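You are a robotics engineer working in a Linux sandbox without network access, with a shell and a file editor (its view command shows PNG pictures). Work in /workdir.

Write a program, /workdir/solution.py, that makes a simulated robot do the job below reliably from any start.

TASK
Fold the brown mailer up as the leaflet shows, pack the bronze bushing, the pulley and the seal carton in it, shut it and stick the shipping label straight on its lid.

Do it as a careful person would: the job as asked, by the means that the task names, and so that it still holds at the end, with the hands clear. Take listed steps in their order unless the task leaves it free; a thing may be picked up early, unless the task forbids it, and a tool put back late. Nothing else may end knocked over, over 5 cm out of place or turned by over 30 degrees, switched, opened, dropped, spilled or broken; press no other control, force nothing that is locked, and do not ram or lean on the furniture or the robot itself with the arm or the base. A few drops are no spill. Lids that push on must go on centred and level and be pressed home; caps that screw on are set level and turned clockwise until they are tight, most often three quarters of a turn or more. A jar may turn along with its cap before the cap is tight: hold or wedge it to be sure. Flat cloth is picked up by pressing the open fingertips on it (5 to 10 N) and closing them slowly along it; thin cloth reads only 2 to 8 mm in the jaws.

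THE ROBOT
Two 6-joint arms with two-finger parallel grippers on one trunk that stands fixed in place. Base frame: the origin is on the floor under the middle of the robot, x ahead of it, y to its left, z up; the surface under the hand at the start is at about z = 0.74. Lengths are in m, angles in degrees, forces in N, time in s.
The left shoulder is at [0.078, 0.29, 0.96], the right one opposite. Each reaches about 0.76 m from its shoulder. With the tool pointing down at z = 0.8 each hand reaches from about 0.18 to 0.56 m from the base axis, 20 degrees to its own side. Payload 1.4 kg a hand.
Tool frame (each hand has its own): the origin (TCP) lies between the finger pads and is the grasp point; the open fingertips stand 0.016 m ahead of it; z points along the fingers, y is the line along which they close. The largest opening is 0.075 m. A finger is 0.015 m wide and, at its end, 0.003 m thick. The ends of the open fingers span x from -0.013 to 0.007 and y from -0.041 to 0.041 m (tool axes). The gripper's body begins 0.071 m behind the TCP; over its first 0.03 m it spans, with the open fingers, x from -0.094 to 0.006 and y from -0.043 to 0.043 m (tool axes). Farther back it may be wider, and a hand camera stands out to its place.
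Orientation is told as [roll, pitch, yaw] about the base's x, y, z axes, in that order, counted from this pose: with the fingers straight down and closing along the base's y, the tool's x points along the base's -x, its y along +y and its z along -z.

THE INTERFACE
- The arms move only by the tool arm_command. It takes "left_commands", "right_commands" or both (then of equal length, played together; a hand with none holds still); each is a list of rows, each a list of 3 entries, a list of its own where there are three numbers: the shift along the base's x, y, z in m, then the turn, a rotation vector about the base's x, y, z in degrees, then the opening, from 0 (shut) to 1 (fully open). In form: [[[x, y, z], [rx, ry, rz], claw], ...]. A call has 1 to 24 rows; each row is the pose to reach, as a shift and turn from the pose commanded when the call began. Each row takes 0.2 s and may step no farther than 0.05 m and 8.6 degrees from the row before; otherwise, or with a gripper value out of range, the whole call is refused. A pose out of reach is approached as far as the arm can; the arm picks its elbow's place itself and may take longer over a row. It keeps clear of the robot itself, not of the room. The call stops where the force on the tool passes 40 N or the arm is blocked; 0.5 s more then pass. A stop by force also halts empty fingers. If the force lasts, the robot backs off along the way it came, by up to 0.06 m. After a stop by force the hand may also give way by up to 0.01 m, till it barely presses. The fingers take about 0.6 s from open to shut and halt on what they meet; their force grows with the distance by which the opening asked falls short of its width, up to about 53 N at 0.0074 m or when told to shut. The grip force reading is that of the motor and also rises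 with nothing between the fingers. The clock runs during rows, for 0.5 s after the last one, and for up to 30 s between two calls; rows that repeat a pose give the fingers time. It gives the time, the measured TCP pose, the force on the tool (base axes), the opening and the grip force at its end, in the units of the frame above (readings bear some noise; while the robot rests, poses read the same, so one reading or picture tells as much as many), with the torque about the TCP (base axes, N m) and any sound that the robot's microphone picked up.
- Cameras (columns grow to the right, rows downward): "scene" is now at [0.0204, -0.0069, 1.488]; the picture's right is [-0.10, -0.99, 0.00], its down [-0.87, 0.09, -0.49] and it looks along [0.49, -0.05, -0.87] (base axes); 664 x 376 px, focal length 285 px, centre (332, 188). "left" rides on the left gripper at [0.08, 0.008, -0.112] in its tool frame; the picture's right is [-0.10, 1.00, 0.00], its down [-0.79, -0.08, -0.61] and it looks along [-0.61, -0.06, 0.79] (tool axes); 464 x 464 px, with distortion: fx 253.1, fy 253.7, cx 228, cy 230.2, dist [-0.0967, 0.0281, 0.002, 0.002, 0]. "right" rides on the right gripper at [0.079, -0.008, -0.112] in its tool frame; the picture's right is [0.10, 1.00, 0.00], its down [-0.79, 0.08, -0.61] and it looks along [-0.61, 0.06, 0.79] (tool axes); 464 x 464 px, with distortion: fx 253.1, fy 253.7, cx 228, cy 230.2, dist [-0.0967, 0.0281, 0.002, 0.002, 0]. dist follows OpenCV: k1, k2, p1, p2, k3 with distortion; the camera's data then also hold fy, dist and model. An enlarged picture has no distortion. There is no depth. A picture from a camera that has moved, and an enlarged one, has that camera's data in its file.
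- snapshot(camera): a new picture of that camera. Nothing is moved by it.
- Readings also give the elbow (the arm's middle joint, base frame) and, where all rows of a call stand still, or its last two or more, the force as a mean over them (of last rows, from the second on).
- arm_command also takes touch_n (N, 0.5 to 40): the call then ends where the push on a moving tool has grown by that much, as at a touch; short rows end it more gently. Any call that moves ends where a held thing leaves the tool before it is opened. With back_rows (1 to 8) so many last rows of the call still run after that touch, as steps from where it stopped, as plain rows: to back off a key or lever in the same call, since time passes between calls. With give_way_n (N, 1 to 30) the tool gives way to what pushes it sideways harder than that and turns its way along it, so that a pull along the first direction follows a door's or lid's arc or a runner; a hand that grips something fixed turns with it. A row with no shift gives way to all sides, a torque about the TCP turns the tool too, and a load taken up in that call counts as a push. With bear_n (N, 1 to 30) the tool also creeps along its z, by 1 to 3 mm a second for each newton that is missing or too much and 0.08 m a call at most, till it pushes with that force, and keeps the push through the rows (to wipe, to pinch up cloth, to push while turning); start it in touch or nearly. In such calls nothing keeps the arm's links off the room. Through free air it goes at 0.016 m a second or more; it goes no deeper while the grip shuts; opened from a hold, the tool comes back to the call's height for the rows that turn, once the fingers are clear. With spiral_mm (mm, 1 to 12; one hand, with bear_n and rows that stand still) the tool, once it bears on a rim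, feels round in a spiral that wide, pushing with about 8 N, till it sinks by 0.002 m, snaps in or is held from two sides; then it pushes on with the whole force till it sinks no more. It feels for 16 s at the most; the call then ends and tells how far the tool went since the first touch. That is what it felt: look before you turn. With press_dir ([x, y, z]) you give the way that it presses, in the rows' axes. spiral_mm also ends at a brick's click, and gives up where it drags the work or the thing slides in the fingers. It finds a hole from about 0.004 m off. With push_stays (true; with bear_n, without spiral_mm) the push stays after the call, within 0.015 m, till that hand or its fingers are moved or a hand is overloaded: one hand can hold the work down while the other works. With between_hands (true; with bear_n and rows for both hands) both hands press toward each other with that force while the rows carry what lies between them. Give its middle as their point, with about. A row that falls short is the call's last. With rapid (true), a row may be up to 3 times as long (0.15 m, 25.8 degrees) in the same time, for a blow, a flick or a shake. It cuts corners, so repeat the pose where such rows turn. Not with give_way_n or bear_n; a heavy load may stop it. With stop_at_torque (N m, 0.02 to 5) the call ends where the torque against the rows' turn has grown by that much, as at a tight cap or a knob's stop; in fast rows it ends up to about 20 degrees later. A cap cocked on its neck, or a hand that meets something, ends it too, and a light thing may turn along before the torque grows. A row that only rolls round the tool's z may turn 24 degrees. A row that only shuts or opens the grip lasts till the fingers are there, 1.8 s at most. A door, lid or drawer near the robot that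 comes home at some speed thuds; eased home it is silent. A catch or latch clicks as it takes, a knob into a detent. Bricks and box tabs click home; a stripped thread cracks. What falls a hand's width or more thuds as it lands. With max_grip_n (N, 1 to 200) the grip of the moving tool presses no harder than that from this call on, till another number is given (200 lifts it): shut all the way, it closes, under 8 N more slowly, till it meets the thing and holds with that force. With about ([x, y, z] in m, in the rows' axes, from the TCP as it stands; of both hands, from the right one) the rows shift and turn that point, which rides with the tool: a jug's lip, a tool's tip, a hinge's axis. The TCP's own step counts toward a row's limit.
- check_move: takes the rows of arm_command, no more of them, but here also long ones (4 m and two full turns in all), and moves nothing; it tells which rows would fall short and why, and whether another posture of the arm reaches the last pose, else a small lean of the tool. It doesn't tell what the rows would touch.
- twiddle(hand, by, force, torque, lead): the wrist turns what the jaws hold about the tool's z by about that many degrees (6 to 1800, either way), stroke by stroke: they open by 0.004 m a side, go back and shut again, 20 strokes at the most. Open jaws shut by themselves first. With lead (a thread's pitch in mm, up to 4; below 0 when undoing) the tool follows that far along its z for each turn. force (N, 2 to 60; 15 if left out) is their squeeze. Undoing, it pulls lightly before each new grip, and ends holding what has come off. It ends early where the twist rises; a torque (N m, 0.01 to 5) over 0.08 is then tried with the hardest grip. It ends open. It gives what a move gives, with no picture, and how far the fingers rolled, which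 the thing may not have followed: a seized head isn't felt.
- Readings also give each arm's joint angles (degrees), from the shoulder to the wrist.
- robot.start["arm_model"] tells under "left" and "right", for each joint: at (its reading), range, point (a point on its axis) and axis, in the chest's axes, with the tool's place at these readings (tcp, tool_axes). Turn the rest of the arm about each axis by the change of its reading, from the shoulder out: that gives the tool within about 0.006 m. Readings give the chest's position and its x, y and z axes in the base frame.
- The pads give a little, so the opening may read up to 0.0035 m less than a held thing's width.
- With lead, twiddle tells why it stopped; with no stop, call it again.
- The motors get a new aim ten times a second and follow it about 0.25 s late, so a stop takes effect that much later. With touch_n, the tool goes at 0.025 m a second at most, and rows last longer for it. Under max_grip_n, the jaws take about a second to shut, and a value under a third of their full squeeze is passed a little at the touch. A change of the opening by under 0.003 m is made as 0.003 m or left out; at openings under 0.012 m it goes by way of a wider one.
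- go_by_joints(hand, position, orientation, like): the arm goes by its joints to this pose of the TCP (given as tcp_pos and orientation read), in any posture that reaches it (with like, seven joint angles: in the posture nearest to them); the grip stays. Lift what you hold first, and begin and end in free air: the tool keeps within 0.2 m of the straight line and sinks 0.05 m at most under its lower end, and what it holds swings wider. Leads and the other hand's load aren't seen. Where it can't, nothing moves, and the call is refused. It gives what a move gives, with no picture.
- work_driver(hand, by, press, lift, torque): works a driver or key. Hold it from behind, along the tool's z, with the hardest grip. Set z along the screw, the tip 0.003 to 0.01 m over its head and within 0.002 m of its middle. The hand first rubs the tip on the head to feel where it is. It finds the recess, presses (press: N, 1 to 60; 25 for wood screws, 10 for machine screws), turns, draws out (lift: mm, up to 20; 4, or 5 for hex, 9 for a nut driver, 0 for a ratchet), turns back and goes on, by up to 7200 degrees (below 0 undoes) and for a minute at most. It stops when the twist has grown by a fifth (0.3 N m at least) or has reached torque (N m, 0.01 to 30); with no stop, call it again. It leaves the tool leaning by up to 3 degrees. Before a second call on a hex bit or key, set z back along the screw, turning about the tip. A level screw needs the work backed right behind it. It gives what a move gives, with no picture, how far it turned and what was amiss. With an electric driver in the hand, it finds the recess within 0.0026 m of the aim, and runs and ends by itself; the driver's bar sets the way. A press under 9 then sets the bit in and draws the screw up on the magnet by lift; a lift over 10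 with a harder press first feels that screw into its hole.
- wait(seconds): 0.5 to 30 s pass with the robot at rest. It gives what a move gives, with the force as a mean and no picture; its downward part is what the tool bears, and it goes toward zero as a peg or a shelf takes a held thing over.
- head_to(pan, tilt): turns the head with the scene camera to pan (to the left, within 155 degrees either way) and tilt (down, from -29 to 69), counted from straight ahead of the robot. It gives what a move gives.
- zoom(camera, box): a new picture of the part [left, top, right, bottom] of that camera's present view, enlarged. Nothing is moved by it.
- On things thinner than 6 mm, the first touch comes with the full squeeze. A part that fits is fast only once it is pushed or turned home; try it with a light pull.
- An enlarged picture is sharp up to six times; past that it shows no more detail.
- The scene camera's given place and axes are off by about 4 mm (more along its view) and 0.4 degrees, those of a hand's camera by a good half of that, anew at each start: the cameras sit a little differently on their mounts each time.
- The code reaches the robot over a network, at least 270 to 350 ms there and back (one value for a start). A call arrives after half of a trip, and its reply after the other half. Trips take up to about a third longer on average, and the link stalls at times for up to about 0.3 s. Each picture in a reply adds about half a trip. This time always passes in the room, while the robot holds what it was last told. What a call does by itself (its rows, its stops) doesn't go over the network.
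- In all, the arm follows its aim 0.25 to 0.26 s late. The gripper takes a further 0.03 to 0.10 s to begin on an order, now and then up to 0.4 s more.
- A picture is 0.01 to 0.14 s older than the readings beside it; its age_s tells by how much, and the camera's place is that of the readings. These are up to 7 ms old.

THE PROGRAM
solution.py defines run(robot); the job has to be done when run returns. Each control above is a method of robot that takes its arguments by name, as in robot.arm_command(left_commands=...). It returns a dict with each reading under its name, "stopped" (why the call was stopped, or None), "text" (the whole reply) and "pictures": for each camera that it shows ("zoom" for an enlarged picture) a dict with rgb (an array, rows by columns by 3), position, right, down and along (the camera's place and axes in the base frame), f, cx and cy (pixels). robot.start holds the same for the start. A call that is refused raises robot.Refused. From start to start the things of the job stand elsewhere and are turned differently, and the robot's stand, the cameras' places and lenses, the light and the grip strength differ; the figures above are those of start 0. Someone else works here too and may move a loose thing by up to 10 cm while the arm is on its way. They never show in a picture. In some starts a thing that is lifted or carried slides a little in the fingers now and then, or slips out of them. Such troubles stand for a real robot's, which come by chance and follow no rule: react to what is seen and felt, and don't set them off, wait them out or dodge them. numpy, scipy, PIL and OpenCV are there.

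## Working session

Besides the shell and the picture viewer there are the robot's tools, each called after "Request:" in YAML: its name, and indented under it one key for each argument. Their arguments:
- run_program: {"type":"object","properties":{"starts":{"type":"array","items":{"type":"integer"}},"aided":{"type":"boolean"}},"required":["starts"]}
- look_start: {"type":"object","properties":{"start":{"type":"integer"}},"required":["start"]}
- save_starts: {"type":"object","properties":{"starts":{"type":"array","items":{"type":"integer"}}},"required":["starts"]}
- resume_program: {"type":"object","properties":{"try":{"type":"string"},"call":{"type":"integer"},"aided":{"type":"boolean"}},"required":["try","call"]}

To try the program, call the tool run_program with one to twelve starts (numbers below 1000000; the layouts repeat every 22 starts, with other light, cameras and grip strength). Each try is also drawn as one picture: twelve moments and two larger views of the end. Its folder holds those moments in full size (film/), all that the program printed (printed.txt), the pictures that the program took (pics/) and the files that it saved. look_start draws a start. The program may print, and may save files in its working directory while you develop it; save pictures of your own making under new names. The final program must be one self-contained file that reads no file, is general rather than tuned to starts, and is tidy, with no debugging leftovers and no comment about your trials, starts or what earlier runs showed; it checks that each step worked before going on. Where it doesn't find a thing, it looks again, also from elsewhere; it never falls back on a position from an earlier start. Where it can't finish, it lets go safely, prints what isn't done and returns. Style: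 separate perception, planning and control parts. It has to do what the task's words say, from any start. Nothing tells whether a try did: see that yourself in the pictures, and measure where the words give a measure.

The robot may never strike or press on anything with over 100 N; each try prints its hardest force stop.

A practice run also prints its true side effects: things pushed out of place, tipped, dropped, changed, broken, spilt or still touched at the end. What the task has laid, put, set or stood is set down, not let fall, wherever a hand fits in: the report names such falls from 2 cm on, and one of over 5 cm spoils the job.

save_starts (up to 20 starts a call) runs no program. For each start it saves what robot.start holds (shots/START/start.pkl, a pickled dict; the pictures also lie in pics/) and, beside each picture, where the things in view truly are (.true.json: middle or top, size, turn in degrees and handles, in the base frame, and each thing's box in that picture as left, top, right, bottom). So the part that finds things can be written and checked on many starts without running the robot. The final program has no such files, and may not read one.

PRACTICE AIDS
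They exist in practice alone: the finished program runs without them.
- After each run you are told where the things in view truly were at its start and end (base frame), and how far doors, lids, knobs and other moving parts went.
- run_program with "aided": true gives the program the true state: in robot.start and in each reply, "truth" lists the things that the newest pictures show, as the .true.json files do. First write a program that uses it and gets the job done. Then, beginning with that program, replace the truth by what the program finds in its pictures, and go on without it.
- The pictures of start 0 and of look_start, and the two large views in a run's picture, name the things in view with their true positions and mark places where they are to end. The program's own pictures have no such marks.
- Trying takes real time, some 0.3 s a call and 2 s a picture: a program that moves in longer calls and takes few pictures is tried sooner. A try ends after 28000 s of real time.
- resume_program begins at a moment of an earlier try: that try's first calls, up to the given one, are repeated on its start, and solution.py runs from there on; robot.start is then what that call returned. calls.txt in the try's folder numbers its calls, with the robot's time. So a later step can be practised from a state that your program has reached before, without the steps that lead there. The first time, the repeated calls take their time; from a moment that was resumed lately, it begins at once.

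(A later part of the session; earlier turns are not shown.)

```bash
cd /workdir && wc -l src/*.py && ls runs | tail -15
```

```text
   251 src/10_base.py
   171 src/20_arm.py
   180 src/30_belief.py
   199 src/35_edges.py
   171 src/37_shape.py
   118 src/40_things.py
   289 src/50_rig.py
   144 src/55_eyes.py
   206 src/60_plans.py
   235 src/62_strokes.py
   551 src/64_folds.py
   132 src/66_hands.py
   631 src/70_steps.py
  3278 total
109_start3
109_start4
109_start6
110_start15
110_start21
110_start22
110_start24
110_start29
110_start31
110_start32
110_start35
110_start36
110_start39
110_start4
110_start42
```

```bash
cd /workdir && cat src/70_steps.py
```

```text
# ======================================================================================
# The job, step by step
# ======================================================================================


class Job:
    def __init__(self, robot):
        self.belief = Belief()
        self.rig = Rig(robot, self.belief)
        self.eyes = Eyes(self.rig, self.belief)
        self.planner = Planner(self.rig.arms, self.belief)
        self.hands = Hands(self.rig, self.planner)
        self.doubted = {}  # sightings of things that a hand's camera did not bear out
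        self.pinch_tilts = {}  # for each flap, how the jaws are tilted as they press beside it
        self.label_grip = None  # how the right hand holds the label, while it does
        self.label_pressed = False

    def steps(self):
        return [
            ("finding the mailer, the parts and the label", self.get_bearings),
            ("laying out the blank", self.lay_out),
            ("folding the front and back walls", self.fold_walls),
            ("folding the ears", self.fold_ears),
            ("rolling the side walls", self.roll_sides),
            ("folding the tuck flap and the wings", self.fold_lid_flaps),
            ("packing the parts", self.pack),
            ("shutting the lid", self.shut),
            ("sticking the label on", self.label),
        ]

    @property
    def mailer(self):
        return self.belief.mailer()

    def achieve(self, goal, done, action, *arguments, tries=5):
        """Repeat an action, with a look at the mailer after it, till its goal is met."""
        for _ in range(tries):
            if done():
                return
            try:
                action(*arguments)
                self.hands.retire()
            except Failure as trouble:
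                print(f"Trouble with {goal}: {trouble}")
                self.hands.recover()
            self.planner.target = None
            self.eyes.look()
        if not done():
            raise Failure(f"{goal} did not come right")

    def fold(self, crease, least, action, *arguments):
        self.achieve(f"the {crease}", lambda: self.mailer.angles[crease] > least, action, *arguments)

    def confirm(self, planned):
        """Make sure, with a hand about to touch it, that the mailer lies where the plan has it."""
        self.eyes.glance()
        if not Stand.of(planned).holds(self.mailer, 0.008, 4):
            raise Failure("the mailer has been moved")

    def confirm_thing(self, hand, name):
        """Make sure, with the camera of the hand that is about to take it, that a thing lies where it was seen.

        A doubt is settled if the head's camera has found the thing at the same place again since.
        """
        seen, doubted = self.belief.things[name], self.doubted.get(name)
        near = self.eyes.sight_from(hand, name, seen.place, 0.03)
        if doubted is not None and np.linalg.norm(doubted.place - seen.place) < 0.006:
            return near or seen
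        if near is None or np.linalg.norm(near.place - seen.place) > 0.016 or name == CARTON and abs(sin(near.yaw - seen.yaw)) > 0.25:
            self.doubted[name] = seen
            raise Failure(f"the {name} may have been moved")
        return near

    # ---------------------------------------------------------------------- finding things

    def get_bearings(self):
        self.rig.swing({hand: [rest_aim(hand)] for hand in HANDS})
        self.eyes.find_flat_blank()
        for hand in HANDS:
            self.calibrate(hand)
        self.belief.fix_calibration()
        for name in (LABEL, *PARTS):
            self.eyes.find(name)
        self.eyes.look()

    def calibrate(self, hand):
        rig, colours = self.rig, []
        rig.swing({hand: [ready_aim(hand)]})
        for aim in calibration_aims(rig.arms[hand], rig.arms[other(hand)], self.mailer, self.belief.table, 9):
            try:
                rig.swing({hand: [aim]}, hold=3)
            except Stopped:
                rig.swing({hand: [ready_aim(hand)]}, hold=2)
                rig.resync(hand)
                continue
            colours += filter(None, [self.eyes.calibrate_with(hand)])
            if len(colours) == 6:
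                break
        rig.swing({hand: [ready_aim(hand), rest_aim(hand)]})
        if len(colours) < 3:
            raise Failure(f"the {hand} hand's camera does not find the mailer")
        self.belief.colours[hand] = Colours(*np.median(colours, axis=0))

    # ---------------------------------------------------------------------- moving the mailer

    def lay_out(self):
        goal = stand_for_walls(self.belief)
        zone = work_zone(self.belief, drag_route(self.belief, goal))
        for name in sorted(PARTS, key=lambda name: -room_from(zone, self.belief.things[name].place)):
            self.achieve(f"setting the {name} aside", lambda: self.is_aside(name, zone), self.set_aside, name, zone)
        self.drag_to(goal)

    def drag_to(self, goal):
        self.achieve("dragging the blank", lambda: goal.holds(self.mailer, 0.012, 4), self.drag_along, goal, tries=8)

    def drag_along(self, goal):
        for _ in range(4):
            stands = [stand for stand in stands_along(drag_route(self.belief, goal), 50) if not stand.holds(self.mailer, 0.02, 6)]
            self.drag(stands[0] if stands else goal)
            if goal.holds(self.mailer, 0.012, 4):
                return

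    def drag(self, goal):
        """Press two fingertips on the flat blank and lead it toward a stand."""
        rig, planned, down = self.rig, self.mailer, -DRAG_FORCE * UP
        aims = plan_drag(self.planner, planned, goal)
        for hand in HANDS:
            if rig.arms[hand].pose()[0][2] < TABLE_Z + 0.15:
                self.hands.travel(hand, ready_aim(hand))
        for hand, aim in aims.items():
            self.hands.travel(hand, raised(aim, 0.06))
        self.confirm(planned)
        rig.move_together({hand: [raised(aim, 8 * MM)] for hand, aim in aims.items()}, hold=1)
        rig.move_together({hand: [aim, Aim(push=down)] for hand, aim in aims.items()}, step=5 * MM, hold=1)
        for _ in range(2):
            paths = {hand: drag_path(aim, Stand.of(self.mailer), goal) for hand, aim in aims.items()}
            self.belief.expect_place(0.01, 3, goal[:2], goal.yaw)
            rig.move_together(paths, step=30 * MM, spin=8, hold=1)
            aims = {hand: path[-1] for hand, path in paths.items()}
            self.eyes.glance()
            if goal.holds(self.mailer, 0.008, 3) or not goal.holds(self.mailer, 0.025, 8):
                break
        tips = {hand: arm.pose()[0] for hand, arm in rig.arms.items()}
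        rig.move_together({hand: [Aim(tip, push=down), Aim(), Aim(tip + 0.01 * UP)] for hand, tip in tips.items()})
        for hand, arm in rig.arms.items():
            self.hands.withdraw(hand, clear_of(arm.aim()).tip - arm.aim().tip)

    def shift_to(self, stand, within=0.012):
        self.achieve("shifting the mailer", lambda: stand.holds(self.mailer, within, 4), self.shift, stand)

    def shift(self, stand):
        """Take the mailer by its front wall and slide it to a stand."""
        planned = self.mailer
        hand, aims = plan_shift(self.planner, planned, stand)
        self.hands.travel(hand, drawn_back(aims[0], 0.05))
        self.confirm(planned)
        self.rig.approach(hand, aims[0])
        self.hands.grip(hand, 15)
        self.belief.expect_place(0.01, 3, stand[:2], stand.yaw)
        if "front wall" in self.belief.springy:
            self.belief.expect({"front wall": 88})
        self.rig.move(hand, *[raised(aim, 4 * MM)._replace(width=0.0) for aim in aims], Aim(aims[-1].tip), hold=2)
        self.hands.release(hand)

    # ---------------------------------------------------------------------- folding

    def held_stroke(self, hand, touches, spots, force, shapes=(), sequel=lambda last: []):
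        """Hold the bottom down with the other hand at one of some spots. Returns the aims of a stroke."""
        planner, planned, holder = self.planner, self.mailer, other(hand)
        aims = sum(planner.stroke(hand, touches(planned), planner.idle(holder)), [])
        aim = planner.hold(holder, [planned.at(*spot, 2.8) for spot in spots], force,
                           [planned] + [planned.folded(folds) for folds in shapes], planner.swept(hand, aims + sequel(aims[-1])))
        self.hands.hover(holder, aim)
        self.confirm(planned)
        self.hands.hold_down(holder, aim, force)
        self.eyes.glance()
        return planner.stroke(hand, touches(self.mailer))

    def bend_up(self, crease):
        """Give a flat flap enough of a bend for a finger to get under it."""
        rig, planned, down = self.rig, self.mailer, -PINCH_FORCE * UP
        hand, pinch = plan_pinch(self.planner, planned, crease)
        self.hands.travel(hand, pinch.hovering())
        self.confirm(planned)
        pinch = pinch._replace(hinge=pinch.hinge + self.mailer.origin - planned.origin)
        wide = min(pinch.length + 0.014, JAW_SPAN)
        inward, level = -pinch.outward * (wide - pinch.length) / 2, self.pinch_tilts.get(crease, -3)
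        rig.move(hand, pinch.aim(level, wide, inward + 6 * MM * UP), hold=2)
        rig.settle(hand)
        rig.move(hand, pinch.aim(level, wide, inward), Aim(push=down), step=3 * MM, hold=1)
        before = rig.arms[hand].pose()[0]
        self.belief.expect({crease: 0.42 * (pinch.tilt - 6)})
        width = self.hands.grip(hand, 12, 0.02, down)
        inward = inward + pinch.outward * (wide - width) / 2
        if width < pinch.length - 0.012:
            inner_slid = (rig.arms[hand].pose()[0] - before) @ pinch.outward > 0
            self.pinch_tilts[crease] = level + (5 if inner_slid else -3)
            raise Failure("a finger has slid over the flap")
        lift = [pinch.aim(tilt, width, inward, down)._replace(width=None) for tilt in np.linspace(level + 3, pinch.tilt, 6)]
        rig.move(hand, *lift, spin=8, hold=1, may_slip=1)
        tip, axes = rig.arms[hand].pose()
        parting = pinch.aim(pinch.tilt, wide).tip - pinch.aim(pinch.tilt, rig.arms[hand].width).tip
        rig.move(hand, Aim(tip + parting, axes, wide, down), step=3 * MM, hold=1, may_slip=2, max_grip_n=200)
        self.hands.gripping.discard(hand)
        rig.move(hand, *self.hands.ease(hand), pinch.leaving())

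    def fold_walls(self):
        self.fold("tuck flap", 12, self.bend_up, "tuck flap")
        self.fold("front wall", 10, self.bend_up, "front wall")
        self.fold("back wall", 74, self.raise_back_wall)
        self.fold("front wall", 74, self.raise_front_wall)

    def raise_back_wall(self):
        if self.mailer.angles["back wall"] < 25:
            self.drag_to(stand_for_walls(self.belief))
        spots = [(x, -24) for x in (-20, 0, 20)]
        phases = self.held_stroke("left", back_wall_touches, spots, 20, [{"back wall": 160, "lid": -58}])
        rest = {"back wall": 92, "lid": -23, "tuck flap": 20, "left back ear": -38, "right back ear": -40}
        self.raise_wall("left", "back wall", phases, rest, self.mailer.way(-0.07, 0, 0.01))

    def raise_front_wall(self):
        spots = itertools.product((-70, -58), (24, 31))
        shapes = [{"front wall": angle} for angle in (75, 100, 130)] + [{"front wall": 158, "left front ear": -75, "right front ear": -75}]
        phases = self.held_stroke("right", front_wall_touches, spots, 22, shapes)
        self.raise_wall("right", "front wall", phases, {"front wall": 96, "left front ear": -42, "right front ear": -42})

    def raise_wall(self, hand, wall, phases, rest, away=None):
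        """Swing a wall up and press it far past upright, against its ears, till the crease has set."""
        rig, mailer = self.rig, self.mailer
        entry, lift, swing, crease = phases
        self.hands.enter(hand, entry)
        self.belief.expect(rest)
        if lift:
            rig.move(hand, lift[0], step=8 * MM, hold=2)
            rig.move(hand, *lift[1:], step=9 * MM)
        offset = self.hands.follow(hand, swing)
        for aim, force in zip(crease, (12, 18, 20)):
            toward = unit(aim.push)
            offset = offset - toward * (offset @ toward)
            rig.move(hand, aim._replace(tip=aim.tip + offset, push=force * toward), step=8 * MM, hold=2)
        for force in (24, 28, 32):
            rig.wait(2)
            if fold_reached(mailer, wall, rig.arms[hand].pose()[0]) > 158:
                break
            rig.move(hand, Aim(push=force * toward), hold=1)
        rig.wait(6)
        self.hands.retrace(hand, swing + crease, away)
        self.hands.let_go(other(hand))

    def fold_ears(self):
        for side, end in itertools.product(HANDS, ("back", "front")):
            self.fold(f"{side} {end} ear", 80, self.fold_ear, side, end)

    def fold_ear(self, side, end):
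        ear, wall = f"{side} {end} ear", end + " wall"
        self.shift_to(stand_for_sides(self.belief), 0.02)
        self.achieve(f"easing the {wall}", lambda: self.mailer.angles[wall] < 85, self.nudge, side, end, 55, 48, 77)
        entry, fold = self.held_stroke(side, lambda mailer: ear_touches(mailer, side, end), far_spots(side), 15)
        self.hands.enter(side, entry)
        self.belief.expect({ear: 5, wall: None})
        self.hands.follow(side, fold, stride=3, limit=0.0, blocked=0.024)
        self.belief.expect({ear: 95, wall: 76})
        self.rig.wait(1)
        self.hands.retrace(side, fold[-7:])
        self.hands.let_go(other(side))

    def nudge(self, hand, end, x, height, goal):
        entry, push = self.held_stroke(hand, lambda mailer: nudge_touches(mailer, end, SIGN[hand] * x, height, goal), far_spots(hand), 12)
        self.hands.enter(hand, entry)
        self.belief.expect({end + " wall": goal})
        self.rig.move(hand, *push, step=5 * MM, hold=2)
        self.hands.press_to(hand, push[-1], unit(push[-1].push))
        self.hands.retrace(hand, entry[-1:] + push[:1])
        self.hands.let_go(other(hand))

    def set_wall_upright(self, end):
        if self.mailer.angles[end + " wall"] > 90:
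            self.nudge("right", end, 55, 48, 86)
        else:
            self.nudge("right", end, *((82, 35, 95) if end == "back" else (35, 45, 91)))

    def roll_sides(self):
        for side in ("right", "left"):
            self.achieve(f"the {side} side wall", lambda: self.is_rolled(side), self.roll, side)
        self.belief.hold_fast({"front wall": 90, "back wall": 90})

    def is_rolled(self, side):
        return side + " outer wall" not in self.belief.springy and self.mailer.angles[side + " outer wall"] > 80

    def roll(self, side):
        """Stand a side up, roll its end over the ears and push it down inside till its tabs click."""
        rig, hands, angles = self.rig, self.hands, self.mailer.angles
        self.shift_to(stand_for_sides(self.belief), 0.02)
        if angles[side + " outer wall"] > 35 and angles[side + " wall top"] + angles[side + " inner wall"] > 75:
            down, out = self.hook_again(side)
< truncated lines 298-322 >
...ide, last), []))
        over, level, down, out = roll_jaws(self.mailer, side, lift[-1])
        hands.enter(side, entry)
        self.belief.expect(side_chain(side, 45, 10, 20))
        rig.move(side, lift[0], step=8 * MM, hold=1)
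        hands.follow(side, lift[1:], stride=3, limit=0.0, step=12 * MM)
        if self.rig.arms[side].pose()[0][2] < TABLE_Z + 0.06:
            raise Failure("the finger did not get under the side")
        rig.move(side, *over, hold=1, may_slip=3)
        hands.follow(side, level, step=4 * MM)
        return down, out

    def hook_again(self, side):
        _, (above,) = self.held_stroke(side, lambda mailer: astride_touches(self.planner, mailer, side), far_spots(side), 16,
                                       sequel=lambda last: sum(roll_jaws(self.mailer, side, last), []))
        first, *standing = rehook(self.mailer, side, above.axes)
        self.hands.enter(side, [drawn_back(first, 0.05), first])
        self.rig.move(side, *standing, step=6 * MM, hold=1, may_slip=3)
        _, _, down, out = roll_jaws(self.mailer, side, above)
        return down[1:], out

    def latch(self, hand, clicked):
        """Squeeze the foot of a doubled side wall, then take it higher up and push it down, till it clicks."""
        rig, hands, arm = self.rig, self.hands, self.rig.arms[hand]

        def sink(forces):
            for force in forces:
                if not clicked() and arm.pose()[0][2] > TABLE_Z + 0.011:
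                    rig.move(hand, Aim(np.r_[arm.aim().tip[:2], arm.pose()[0][2] - 4 * MM], push=-force * UP), step=4 * MM, hold=1, may_slip=3)

        sink((6, 10))
        hands.grip(hand, 25)
        for force in (11, 15, 18):
            hands.relax(hand)
            if clicked():
                return
            hands.open(hand, 0.02)
            rig.move(hand, Aim(np.r_[arm.pose()[0][:2], TABLE_Z + 0.026]), step=6 * MM, hold=1, may_slip=3)
            hands.grip(hand, force)
            sink((force + 3, force + 8, min(force + 13, 27)))
        hands.relax(hand)

    def hold_front_wall(self, hand, others):
        planned = self.mailer
        aim = plan_wall_hold(self.planner, planned, hand, others)
        self.hands.hover(hand, aim)
        self.confirm(planned)
        self.hands.holder = hand
        self.rig.approach(hand, aim._replace(push=NO_PUSH))
        self.hands.grip(hand, 30)
        self.rig.move(hand, Aim(push=aim.push), hold=1)
        self.eyes.glance()

    def fold_lid_flaps(self):
        self.fold("tuck flap", 60, self.twist, "left", plan_tuck, {"tuck flap": 71, "lid": -30})
        for side in HANDS:
            self.fold(side + " lid wing", 82, self.fold_wing, side)

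    def twist(self, hand, plan, rest):
        """Take a flap of the lid in the jaws and bend it over while the other hand holds the box."""
        self.shift_to(stand_for_lid(self.belief), 0.02)
        rig, planner, holder = self.rig, self.planner, other(hand)
        self.hold_front_wall(holder, planner.swept(hand, plan(planner, self.mailer, hand, holder_room(planner, self.mailer, holder))))
        coming, first, *bend, last = plan(planner, self.mailer, hand, None)
        self.hands.enter(hand, [coming._replace(width=0.04), first._replace(width=0.04)])
        self.belief.expect(rest)
        self.hands.grip(hand, 25)
        bend = [aim._replace(width=None) for aim in bend]
        rig.move(hand, *bend, spin=7, hold=5)
        rig.move(hand, *bend[-2:-4:-1], last._replace(width=None), spin=7, hold=1)
        self.hands.release(hand, 0.03)
        self.hands.release(holder)

    def fold_wing(self, side):
        planner, holder, wing = self.planner, other(side), side + " lid wing"
        self.fold(wing, 28, self.twist, side, plan_wing, {wing: 41, "lid": None})
        self.shift_to(stand_for_lid(self.belief), 0.02)
        phases = planner.stroke(side, wing_touches(self.mailer, side), holder_room(planner, self.mailer, holder))
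        self.hold_front_wall(holder, planner.swept(side, sum(phases, [])))
        entry, fold = planner.stroke(side, wing_touches(self.mailer, side))
        self.hands.enter(side, entry)
        self.belief.expect({wing: 93, "lid": -35, "tuck flap": None})
        self.hands.follow(side, fold, stride=2, limit=0.008)
        self.hands.retrace(side, fold[-9:])
        self.hands.release(holder)

    # ---------------------------------------------------------------------- the parts

    def is_aside(self, name, zone):
        """Whether a part is out of the way and can be taken with a nearly upright hand."""
        place = self.belief.things[name].place
        return room_from(zone, place) > 0.045 and np.hypot(*(place - CHAINS["left"].base)[:2]) < 0.55

    def set_aside(self, name, zone):
        self.eyes.find(name)
        self.carry(name, parking_places(self.belief, zone, name)[:3], 0.03, 0.035)
        self.hands.retire()
        self.eyes.find(name)

    def pack(self):
        for name in PARTS:
            self.achieve(f"packing the {name}", lambda: is_inside(self.mailer, self.belief.things[name]), self.pack_part, name)
        for name in PARTS:
            self.eyes.find(name)
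            self.achieve(f"getting the {name} off the wall", lambda: not self.way_from_flaps(name).any(), self.slide_part, name)

    def way_from_flaps(self, name):
        return way_from_flaps(self.mailer, name, self.belief.things[name])

    def pack_part(self, name):
        if not is_inside(self.mailer, self.eyes.find(name)):
            self.shift_to(stand_for_lid(self.belief), 0.025)
            self.carry(name, slots_for(self.belief, name), 0.004, 0.1)
            self.hands.retire()
            self.eyes.find(name)

    def slide_part(self, name):
        self.planner.target, way = name, self.way_from_flaps(name)
        hand = "right" if way[0] < 0 else "left"
        entry, draw = self.planner.stroke(hand, sliding_touches(self.mailer, self.belief.things[name], way))
        self.hands.enter(hand, entry)
        self.rig.move(hand, *draw, step=3 * MM, hold=2)
        self.hands.press_to(hand, draw[-1], unit(self.mailer.way(*way)))
        self.hands.let_go(hand)
        self.hands.retire()
        self.eyes.find(name)

    def carry(self, name, places, opening, height):
        """Take a part with the left hand and set it down at one of some places, coming down from a height."""
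        rig, hands, arm = self.rig, self.hands, self.rig.arms["left"]
        self.planner.target, planned, sighting = name, self.mailer, self.belief.things[name]
        take, put, width = plan_carry(self.planner, name, places, opening)
        hands.travel("left", drawn_back(take, 0.08)._replace(width=JAW_SPAN), hold=3)
        near = self.confirm_thing("left", name)
        steepness = np.interp(-take.axes[2, 2], [cos(36), cos(12)], [0, 0.8])  # a low view tells little of the distance
        take = take._replace(tip=take.tip + steepness * (near.place - sighting.place), width=JAW_SPAN)
        rig.approach("left", raised(take, 0.012))
        rig.move("left", raised(take, -3 * MM)._replace(push=-2 * UP), step=4 * MM, hold=2)
        rig.move("left", Aim(arm.pose()[0] + MM * UP))
        if abs(hands.grip("left", 10 if name == CARTON else 200) - width) > 9 * MM:
            raise Failure(f"the {name} is not square in the grip")
        try:
            rig.move("left", Aim(take.tip + 0.01 * UP), Aim(take.tip + 0.035 * UP), step=10 * MM, hold=1)
            if abs(arm.width - width) > 5 * MM:
                raise Failure(f"the {name} is not square in the grip")
            hands.travel("left", above(put, height))
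            if height > 0.05:
                self.confirm(planned)
            self.set_down(put, height, width)
        except Failure:
            if "left" in hands.gripping and arm.width > width - 0.01:
                hands.back_out("left")
                hands.travel("left", above(take, 0.035))
                self.set_down(take, 0.035, width)
            raise
        self.belief.things[name] = sighting._replace(place=min(places, key=lambda place: np.linalg.norm(place - put.tip)))

    def set_down(self, aim, height, width):
        rig = self.rig
        rig.approach("left", above(aim, 0.6 * height))
        if rig.arms["left"].width < width - 0.01:
            raise Failure("the part has slipped out")
        rig.move("left", Aim(aim.tip + 0.01 * UP), hold=1)
        rig.move("left", Aim(aim.tip), step=4 * MM, hold=1, may_slip=1)
        self.hands.open("left", rig.arms["left"].width + (0.009 if height > 0.05 else 0.025))
        rig.move("left", above(aim, max(height, 0.05)))

    # ---------------------------------------------------------------------- the lid and the label

    def shut(self):
        self.fold_lid_flaps()
        self.achieve("the lid", self.is_shut, self.shut_lid, tries=6)

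    def is_shut(self):
        return self.mailer.angles["lid"] > 86

    def shut_lid(self):
        if self.mailer.angles["lid"] > 58:
            self.press_lid()
        else:
            self.swing_lid_down()

    def swing_lid_down(self):
        rig, hands, planned = self.rig, self.hands, self.mailer
        hand, (coming, *aims) = plan_shut(self.planner, planned)
        backer, backed = other(hand), planned.angles["lid"] >= 20  # a lid that has been bent over before gives the hand no counter-push
        if backed:
            entry, = self.planner.stroke(backer, backing_touches(planned, backer), self.planner.swept(hand, aims))
            hands.travel(backer, entry[0])
        hands.travel(hand, coming)
        self.confirm(planned)
        if backed:
            hands.holder = backer
            rig.move(backer, *entry[1:-1])
            rig.approach(backer, entry[-1])
        rig.approach(hand, drawn_back(aims[0], 0.012)._replace(push=NO_PUSH))
        self.belief.expect({"lid": 78, "tuck flap": 100})
        hands.follow(hand, aims, limit=0.015, step=8 * MM)
        rig.wait(1)
        hands.let_go(hand)
        if backed:
            hands.retrace(backer, entry[-2:])

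    def press_lid(self, hand="left"):
        planned = self.mailer
        entry, push = self.planner.stroke(hand, press_touches(planned))
        self.hands.travel(hand, entry[0])
        self.confirm(planned)
        self.rig.approach(hand, entry[-1])
        self.hands.follow(hand, push, limit=0.006, step=5 * MM)
        self.rig.wait(2)
        self.belief.expect({"lid": 88})
        self.hands.let_go(hand)

    def label(self):
        self.achieve("turning the box for the label", self.suits_label, self.swivel)
        self.achieve("taking the label", lambda: self.label_grip is not None, self.take_label)
        self.achieve("laying the label", lambda: self.label_grip is None, self.lay_label)
        self.achieve("pressing the label on", lambda: self.label_pressed, self.dab_label)
        self.achieve("the lid", self.is_shut, self.shut_lid)
        goal = label_place(self.mailer)
        label = self.eyes.spot(LABEL, goal.place)
        if label.quality < 0.5 or abs(sin(label.yaw - goal.yaw)) > sin(6) or np.linalg.norm(label.place - goal.place) > 0.015:
            raise Failure("the label is not straight on the lid")

    def suits_label(self):
        """Whether the wrist can both take the label as the feeder offers it and lay it on the box as that stands."""
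        return plan_label(self.planner, self.mailer)[0] < plan_label(self.planner, swivelled(self.mailer, 25))[0] + 8

    def swivel(self):
        planned, goal = self.mailer, swivelled(self.mailer, 25)
        entry, push = self.planner.stroke("right", swivel_touches(planned, 25))
        self.hands.travel("right", entry[0])
        self.confirm(planned)
        self.belief.expect_place(0.015, 8, goal.origin[:2], goal.yaw)
        self.rig.move("right", *entry[1:])
        self.rig.move("right", *push, step=8 * MM, hold=2)
        self.hands.withdraw("right", goal.way(0, -0.015, 0.06))

    def take_label(self):
        """Grip a corner that stands out of the feeder and peel the label off its liner from the side."""
        rig, hands = self.rig, self.hands
        label = self.eyes.find(LABEL)
        cost, (before, take, shut, rolled, *lifts), grip = plan_label(self.planner, self.mailer)
        require_room("right", cost)
        self.planner.target = LABEL
        hands.travel("right", raised(before, 0.03), hold=3)
        self.confirm_thing("right", LABEL)
        rig.move("right", before, hold=2)
        rig.approach("right", take)
        rig.move("right", shut._replace(width=0.012), hold=1)
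        hands.grip("right", 40)
        rig.move("right", rolled, spin=3, hold=2)
        hands.follow("right", lifts, step=6 * MM, blocked=0.012)
        hands.keeping = "right"
        try:
            hands.retire()
        except Failure:
            hands.recover()
        if self.eyes.spot(LABEL, label.place, 0.03).quality > 0.6:
            hands.keeping = None
            raise Failure("the label has stayed in its feeder")
        self.label_grip = grip

    def lay_label(self):
        """Lay the label down from its far edge, hold it there and slip the fingers off."""
        rig, hands = self.rig, self.hands
        hands.travel("right", raised(laying(self.mailer, *self.label_grip)[0], 0.05))
        self.eyes.glance()
        mailer = self.mailer
        aims = laying(mailer, *self.label_grip)
        leaving = slipping_off(mailer, aims[-1])
        press = self.planner.hold("left", [mailer.at(LABEL_X + x, 22, LID_TOP) for x in (-20, -10, 0)], 6, [mailer],
                                  self.planner.swept("right", aims[-1:] + leaving))
        rig.approach("right", raised(aims[0], 8 * MM))
        hands.keeping = self.label_grip = None
        for aim in aims:
            rig.move("right", aim, step=4 * MM, hold=2, may_slip=1)
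        hands.hover("left", press)
        hands.hold_down("left", press, 6)
        rig.move("right", Aim(aims[-1].tip + 4 * MM * UP), may_slip=1)
        hands.open("right", 0.012)
        rig.move("right", *leaving, step=6 * MM, hold=1)
        hands.let_go("left")
        hands.travel("left", rest_aim("left"))

    def dab_label(self):
        planned = self.mailer
        aims = dabs(self.planner, planned)
        self.hands.hover("left", aims[0])
        self.confirm(planned)
        for aim in aims:
            self.rig.move("left", raised(aim, 0.012))
            self.rig.move("left", aim, Aim(push=-5 * UP), Aim(push=-5 * UP), Aim(push=-5 * UP), Aim(), raised(aim, 0.012), step=6 * MM)
        self.label_pressed = True
        self.hands.let_go("left")


def run(robot):
    job = Job(robot)
    steps = job.steps()
    for number, (_, step) in enumerate(steps):
        try:
            step()
        except Failure as trouble:
            job.hands.keeping = None
            job.hands.recover()
            print(f"Stopped: {trouble}. Not done: {', '.join(name for name, _ in steps[number:])}.")
            return
    print("The mailer is folded, packed, shut and labelled.")
```

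```bash
cd /workdir && sed -n 1,125p src/64_folds.py
```

```text
# ======================================================================================
# Planning: the folds
#
# Card springs back about half way, so every crease is bent nearly flat onto itself.
# Places on the card are given in mm of the flat blank.
# ======================================================================================

SIGN = {"left": -1, "right": 1, "front": -1, "back": 1}


def far_spots(side):
    """Where the bottom may be held down while the other hand works at one side."""
    return [(-SIGN[side] * x, y) for x in (60, 40, 20) for y in (-15, 15)]


def touch_on(mailer, panel, spot, folds, force=0.0, shapes=None):
    """A touch on a panel's outer face when the mailer has some other folds; shapes are what to keep off."""
    shape = mailer.folded(folds)
    mailers = [shape] if shapes is None else [mailer.folded(other_folds) for other_folds in shapes]
    return Touch(shape.on_panel(panel, *spot, -1.4), mailers, shape.face(panel), force)


def coming_to(touch, far=0.07):
    """Touches that bring the tool along its length to a first one."""
    return [touch._replace(back=far * share, force=0.0) for share in (1, 0.65, 0.35, 0.15, 0)]


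class Pinch(NamedTuple):
    """One finger stands on a crease, the other takes the flat flap's edge and lifts it as the tool tilts."""
    hinge: np.ndarray
    outward: np.ndarray
    length: float
    axes: np.ndarray
    tilt: float

    def aim(self, tilt, width, shift=NO_PUSH, push=NO_PUSH):
        rotation = turn(np.cross(self.outward, UP), tilt)
        return Aim(self.hinge + shift + rotation @ self.outward * width / 2, rotation @ self.axes, width, push)

    def hovering(self):
        return drawn_back(self.aim(0, JAW_SPAN, -0.007 * self.outward), 0.045)

    def leaving(self):
        return self.aim(25, self.length, 0.06 * UP)._replace(width=None)


PINCH_FORCE = 22.0
PINCHES = {  # spots on the crease, the way to the flap's edge, the flap's length
    "tuck flap": ([(-30, 214.2), (0, 214.2), (30, 214.2)], (0, 1), 57.6),
    "front wall": ([(-40, -51.7), (40, -51.7)], (0, -1), 62.9),
    "left inner wall": ([(-163, -28), (-163, 28)], (-1, 0), 62.6),
    "right inner wall": ([(163, -28), (163, 28)], (1, 0), 62.6),
}


def plan_pinch(planner, mailer, crease):
    """The hand and the pinch with which a flat flap is best bent up."""
    spots, outward, length = PINCHES[crease]
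    outward = mailer.way(*outward, 0)
    along, options = np.cross(outward, UP), []
    for tilt, hand in itertools.product((36, 44, 52), HANDS):
        ways = list(itertools.product(spots, (-1, 1), range(-30, 46, 10)))
        pinches = [Pinch(mailer.at(*spot, 2.8), outward, length * MM, leaning(side * along, lean, side * along), tilt) for spot, side, lean in ways]
        cost, number = planner.choose(
            hand, [[pinch.hovering()] + [pinch.aim(a, pinch.length + 4 * MM, 4 * MM * UP, -PINCH_FORCE * UP) for a in (-3, 20, tilt)] for pinch in pinches],
            [[mailer.folded({crease: a})] for a in (0, 0, 17, tilt - 3)], planner.idle(other(hand)),
            np.array([(way[2] / 30) ** 2 + 2000 * max(planner.belief.table.front + 0.015 - pinch.hinge[0], 0) for way, pinch in zip(ways, pinches)]),
        )
        options.append((cost + (52 - tilt) / 6, hand, pinches[number]))
    return best_option(options)


def best_option(options):
    """The hand and the plan of the cheapest of some options."""
    cost, hand, plan = min(options, key=lambda option: option[0])
    require_room(hand, cost)
    return hand, plan


def back_wall_touches(mailer):
    """Entry, lift, swing and over-bending: the finger goes under the tuck flap and the lid to the wall."""
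    start, lid, tuck = (mailer.angles[crease] for crease in ("back wall", "lid", "tuck flap"))
    brushed = {"left lid wing": 25, "left back ear": 25}

    def arc(angle):
        shape = {"back wall": max(angle, start), "lid": min(lid, 90 - angle), **(brushed if angle < 120 and start < 25 else {})}
        return touch_on(mailer, "back wall", (-72, 106), {"back wall": angle}, 0.025 * angle + 0.2, [shape])

    entry, lift = coming_to(arc(min(start - 14, 50))), []
    if start < 25:
        entry = coming_to(Touch(mailer.at(-90, 262, 6), [mailer]), 0.05)[::4]
        lift = [Touch(mailer.at(-64, 260, 6), [mailer])] + [
            touch_on(mailer, "tuck flap", (-60, 252), {"back wall": a, "lid": 0.45 * a, "tuck flap": tuck + a, **brushed}, 0.3) for a in (10, 20, 30)
        ] + [touch_on(mailer, "lid", (-70, 165), {"back wall": 42, "lid": 12, **brushed}, 0.7)]
    return [entry, lift, [arc(a) for a in (55, 70, 90, 110, 130)], [arc(a) for a in (140, 150, 158)]]


def front_wall_touches(mailer):
    """Entry, lift, swing and over-bending of the front wall."""
    start = mailer.angles["front wall"]

    def arc(angle):
        ears = {side + " front ear": np.interp(angle, [134, 160], [0, -75]) for side in HANDS}
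        shape = {"front wall": max(np.interp(angle, [30, 75, 180], [50, 75, 180]), start), **ears}
        return touch_on(mailer, "front wall", (10, -103), {"front wall": angle}, 0.026 * angle + 0.2, [shape])

    entry, lift = coming_to(arc(min(start - 14, 50))), []
    if start < 40:
        edge = -BOTTOM_Y - 63 * cos(start)
        entry = coming_to(Touch(mailer.at(10, edge - 12, 7), [mailer]), 0.05)[::4]
        lift = [Touch(mailer.at(10, edge + 10, 8), [mailer.folded({"front wall": 40})], mailer.way(0, 1, 0), 0.5), arc(30), arc(45)]
    return [entry, lift, [arc(a) for a in (60, 75, 90, 110, 130)], [arc(a) for a in (140, 150, 158)]]


def fold_reached(mailer, crease, tip):
    """The angle at which fingertips on its outer face hold a wall."""
    panel = PANELS[crease]
    rotation, shift = mailer.frames[panel.parent]
    arm = (tip - shift) @ rotation - panel.pivot
    out = arm @ np.cross(UP, panel.axis)
    return (np.arctan2(arm[2], out) / DEG + 90) % 360 - 90 + 7 * MM / np.hypot(arm[2], out) / DEG
```

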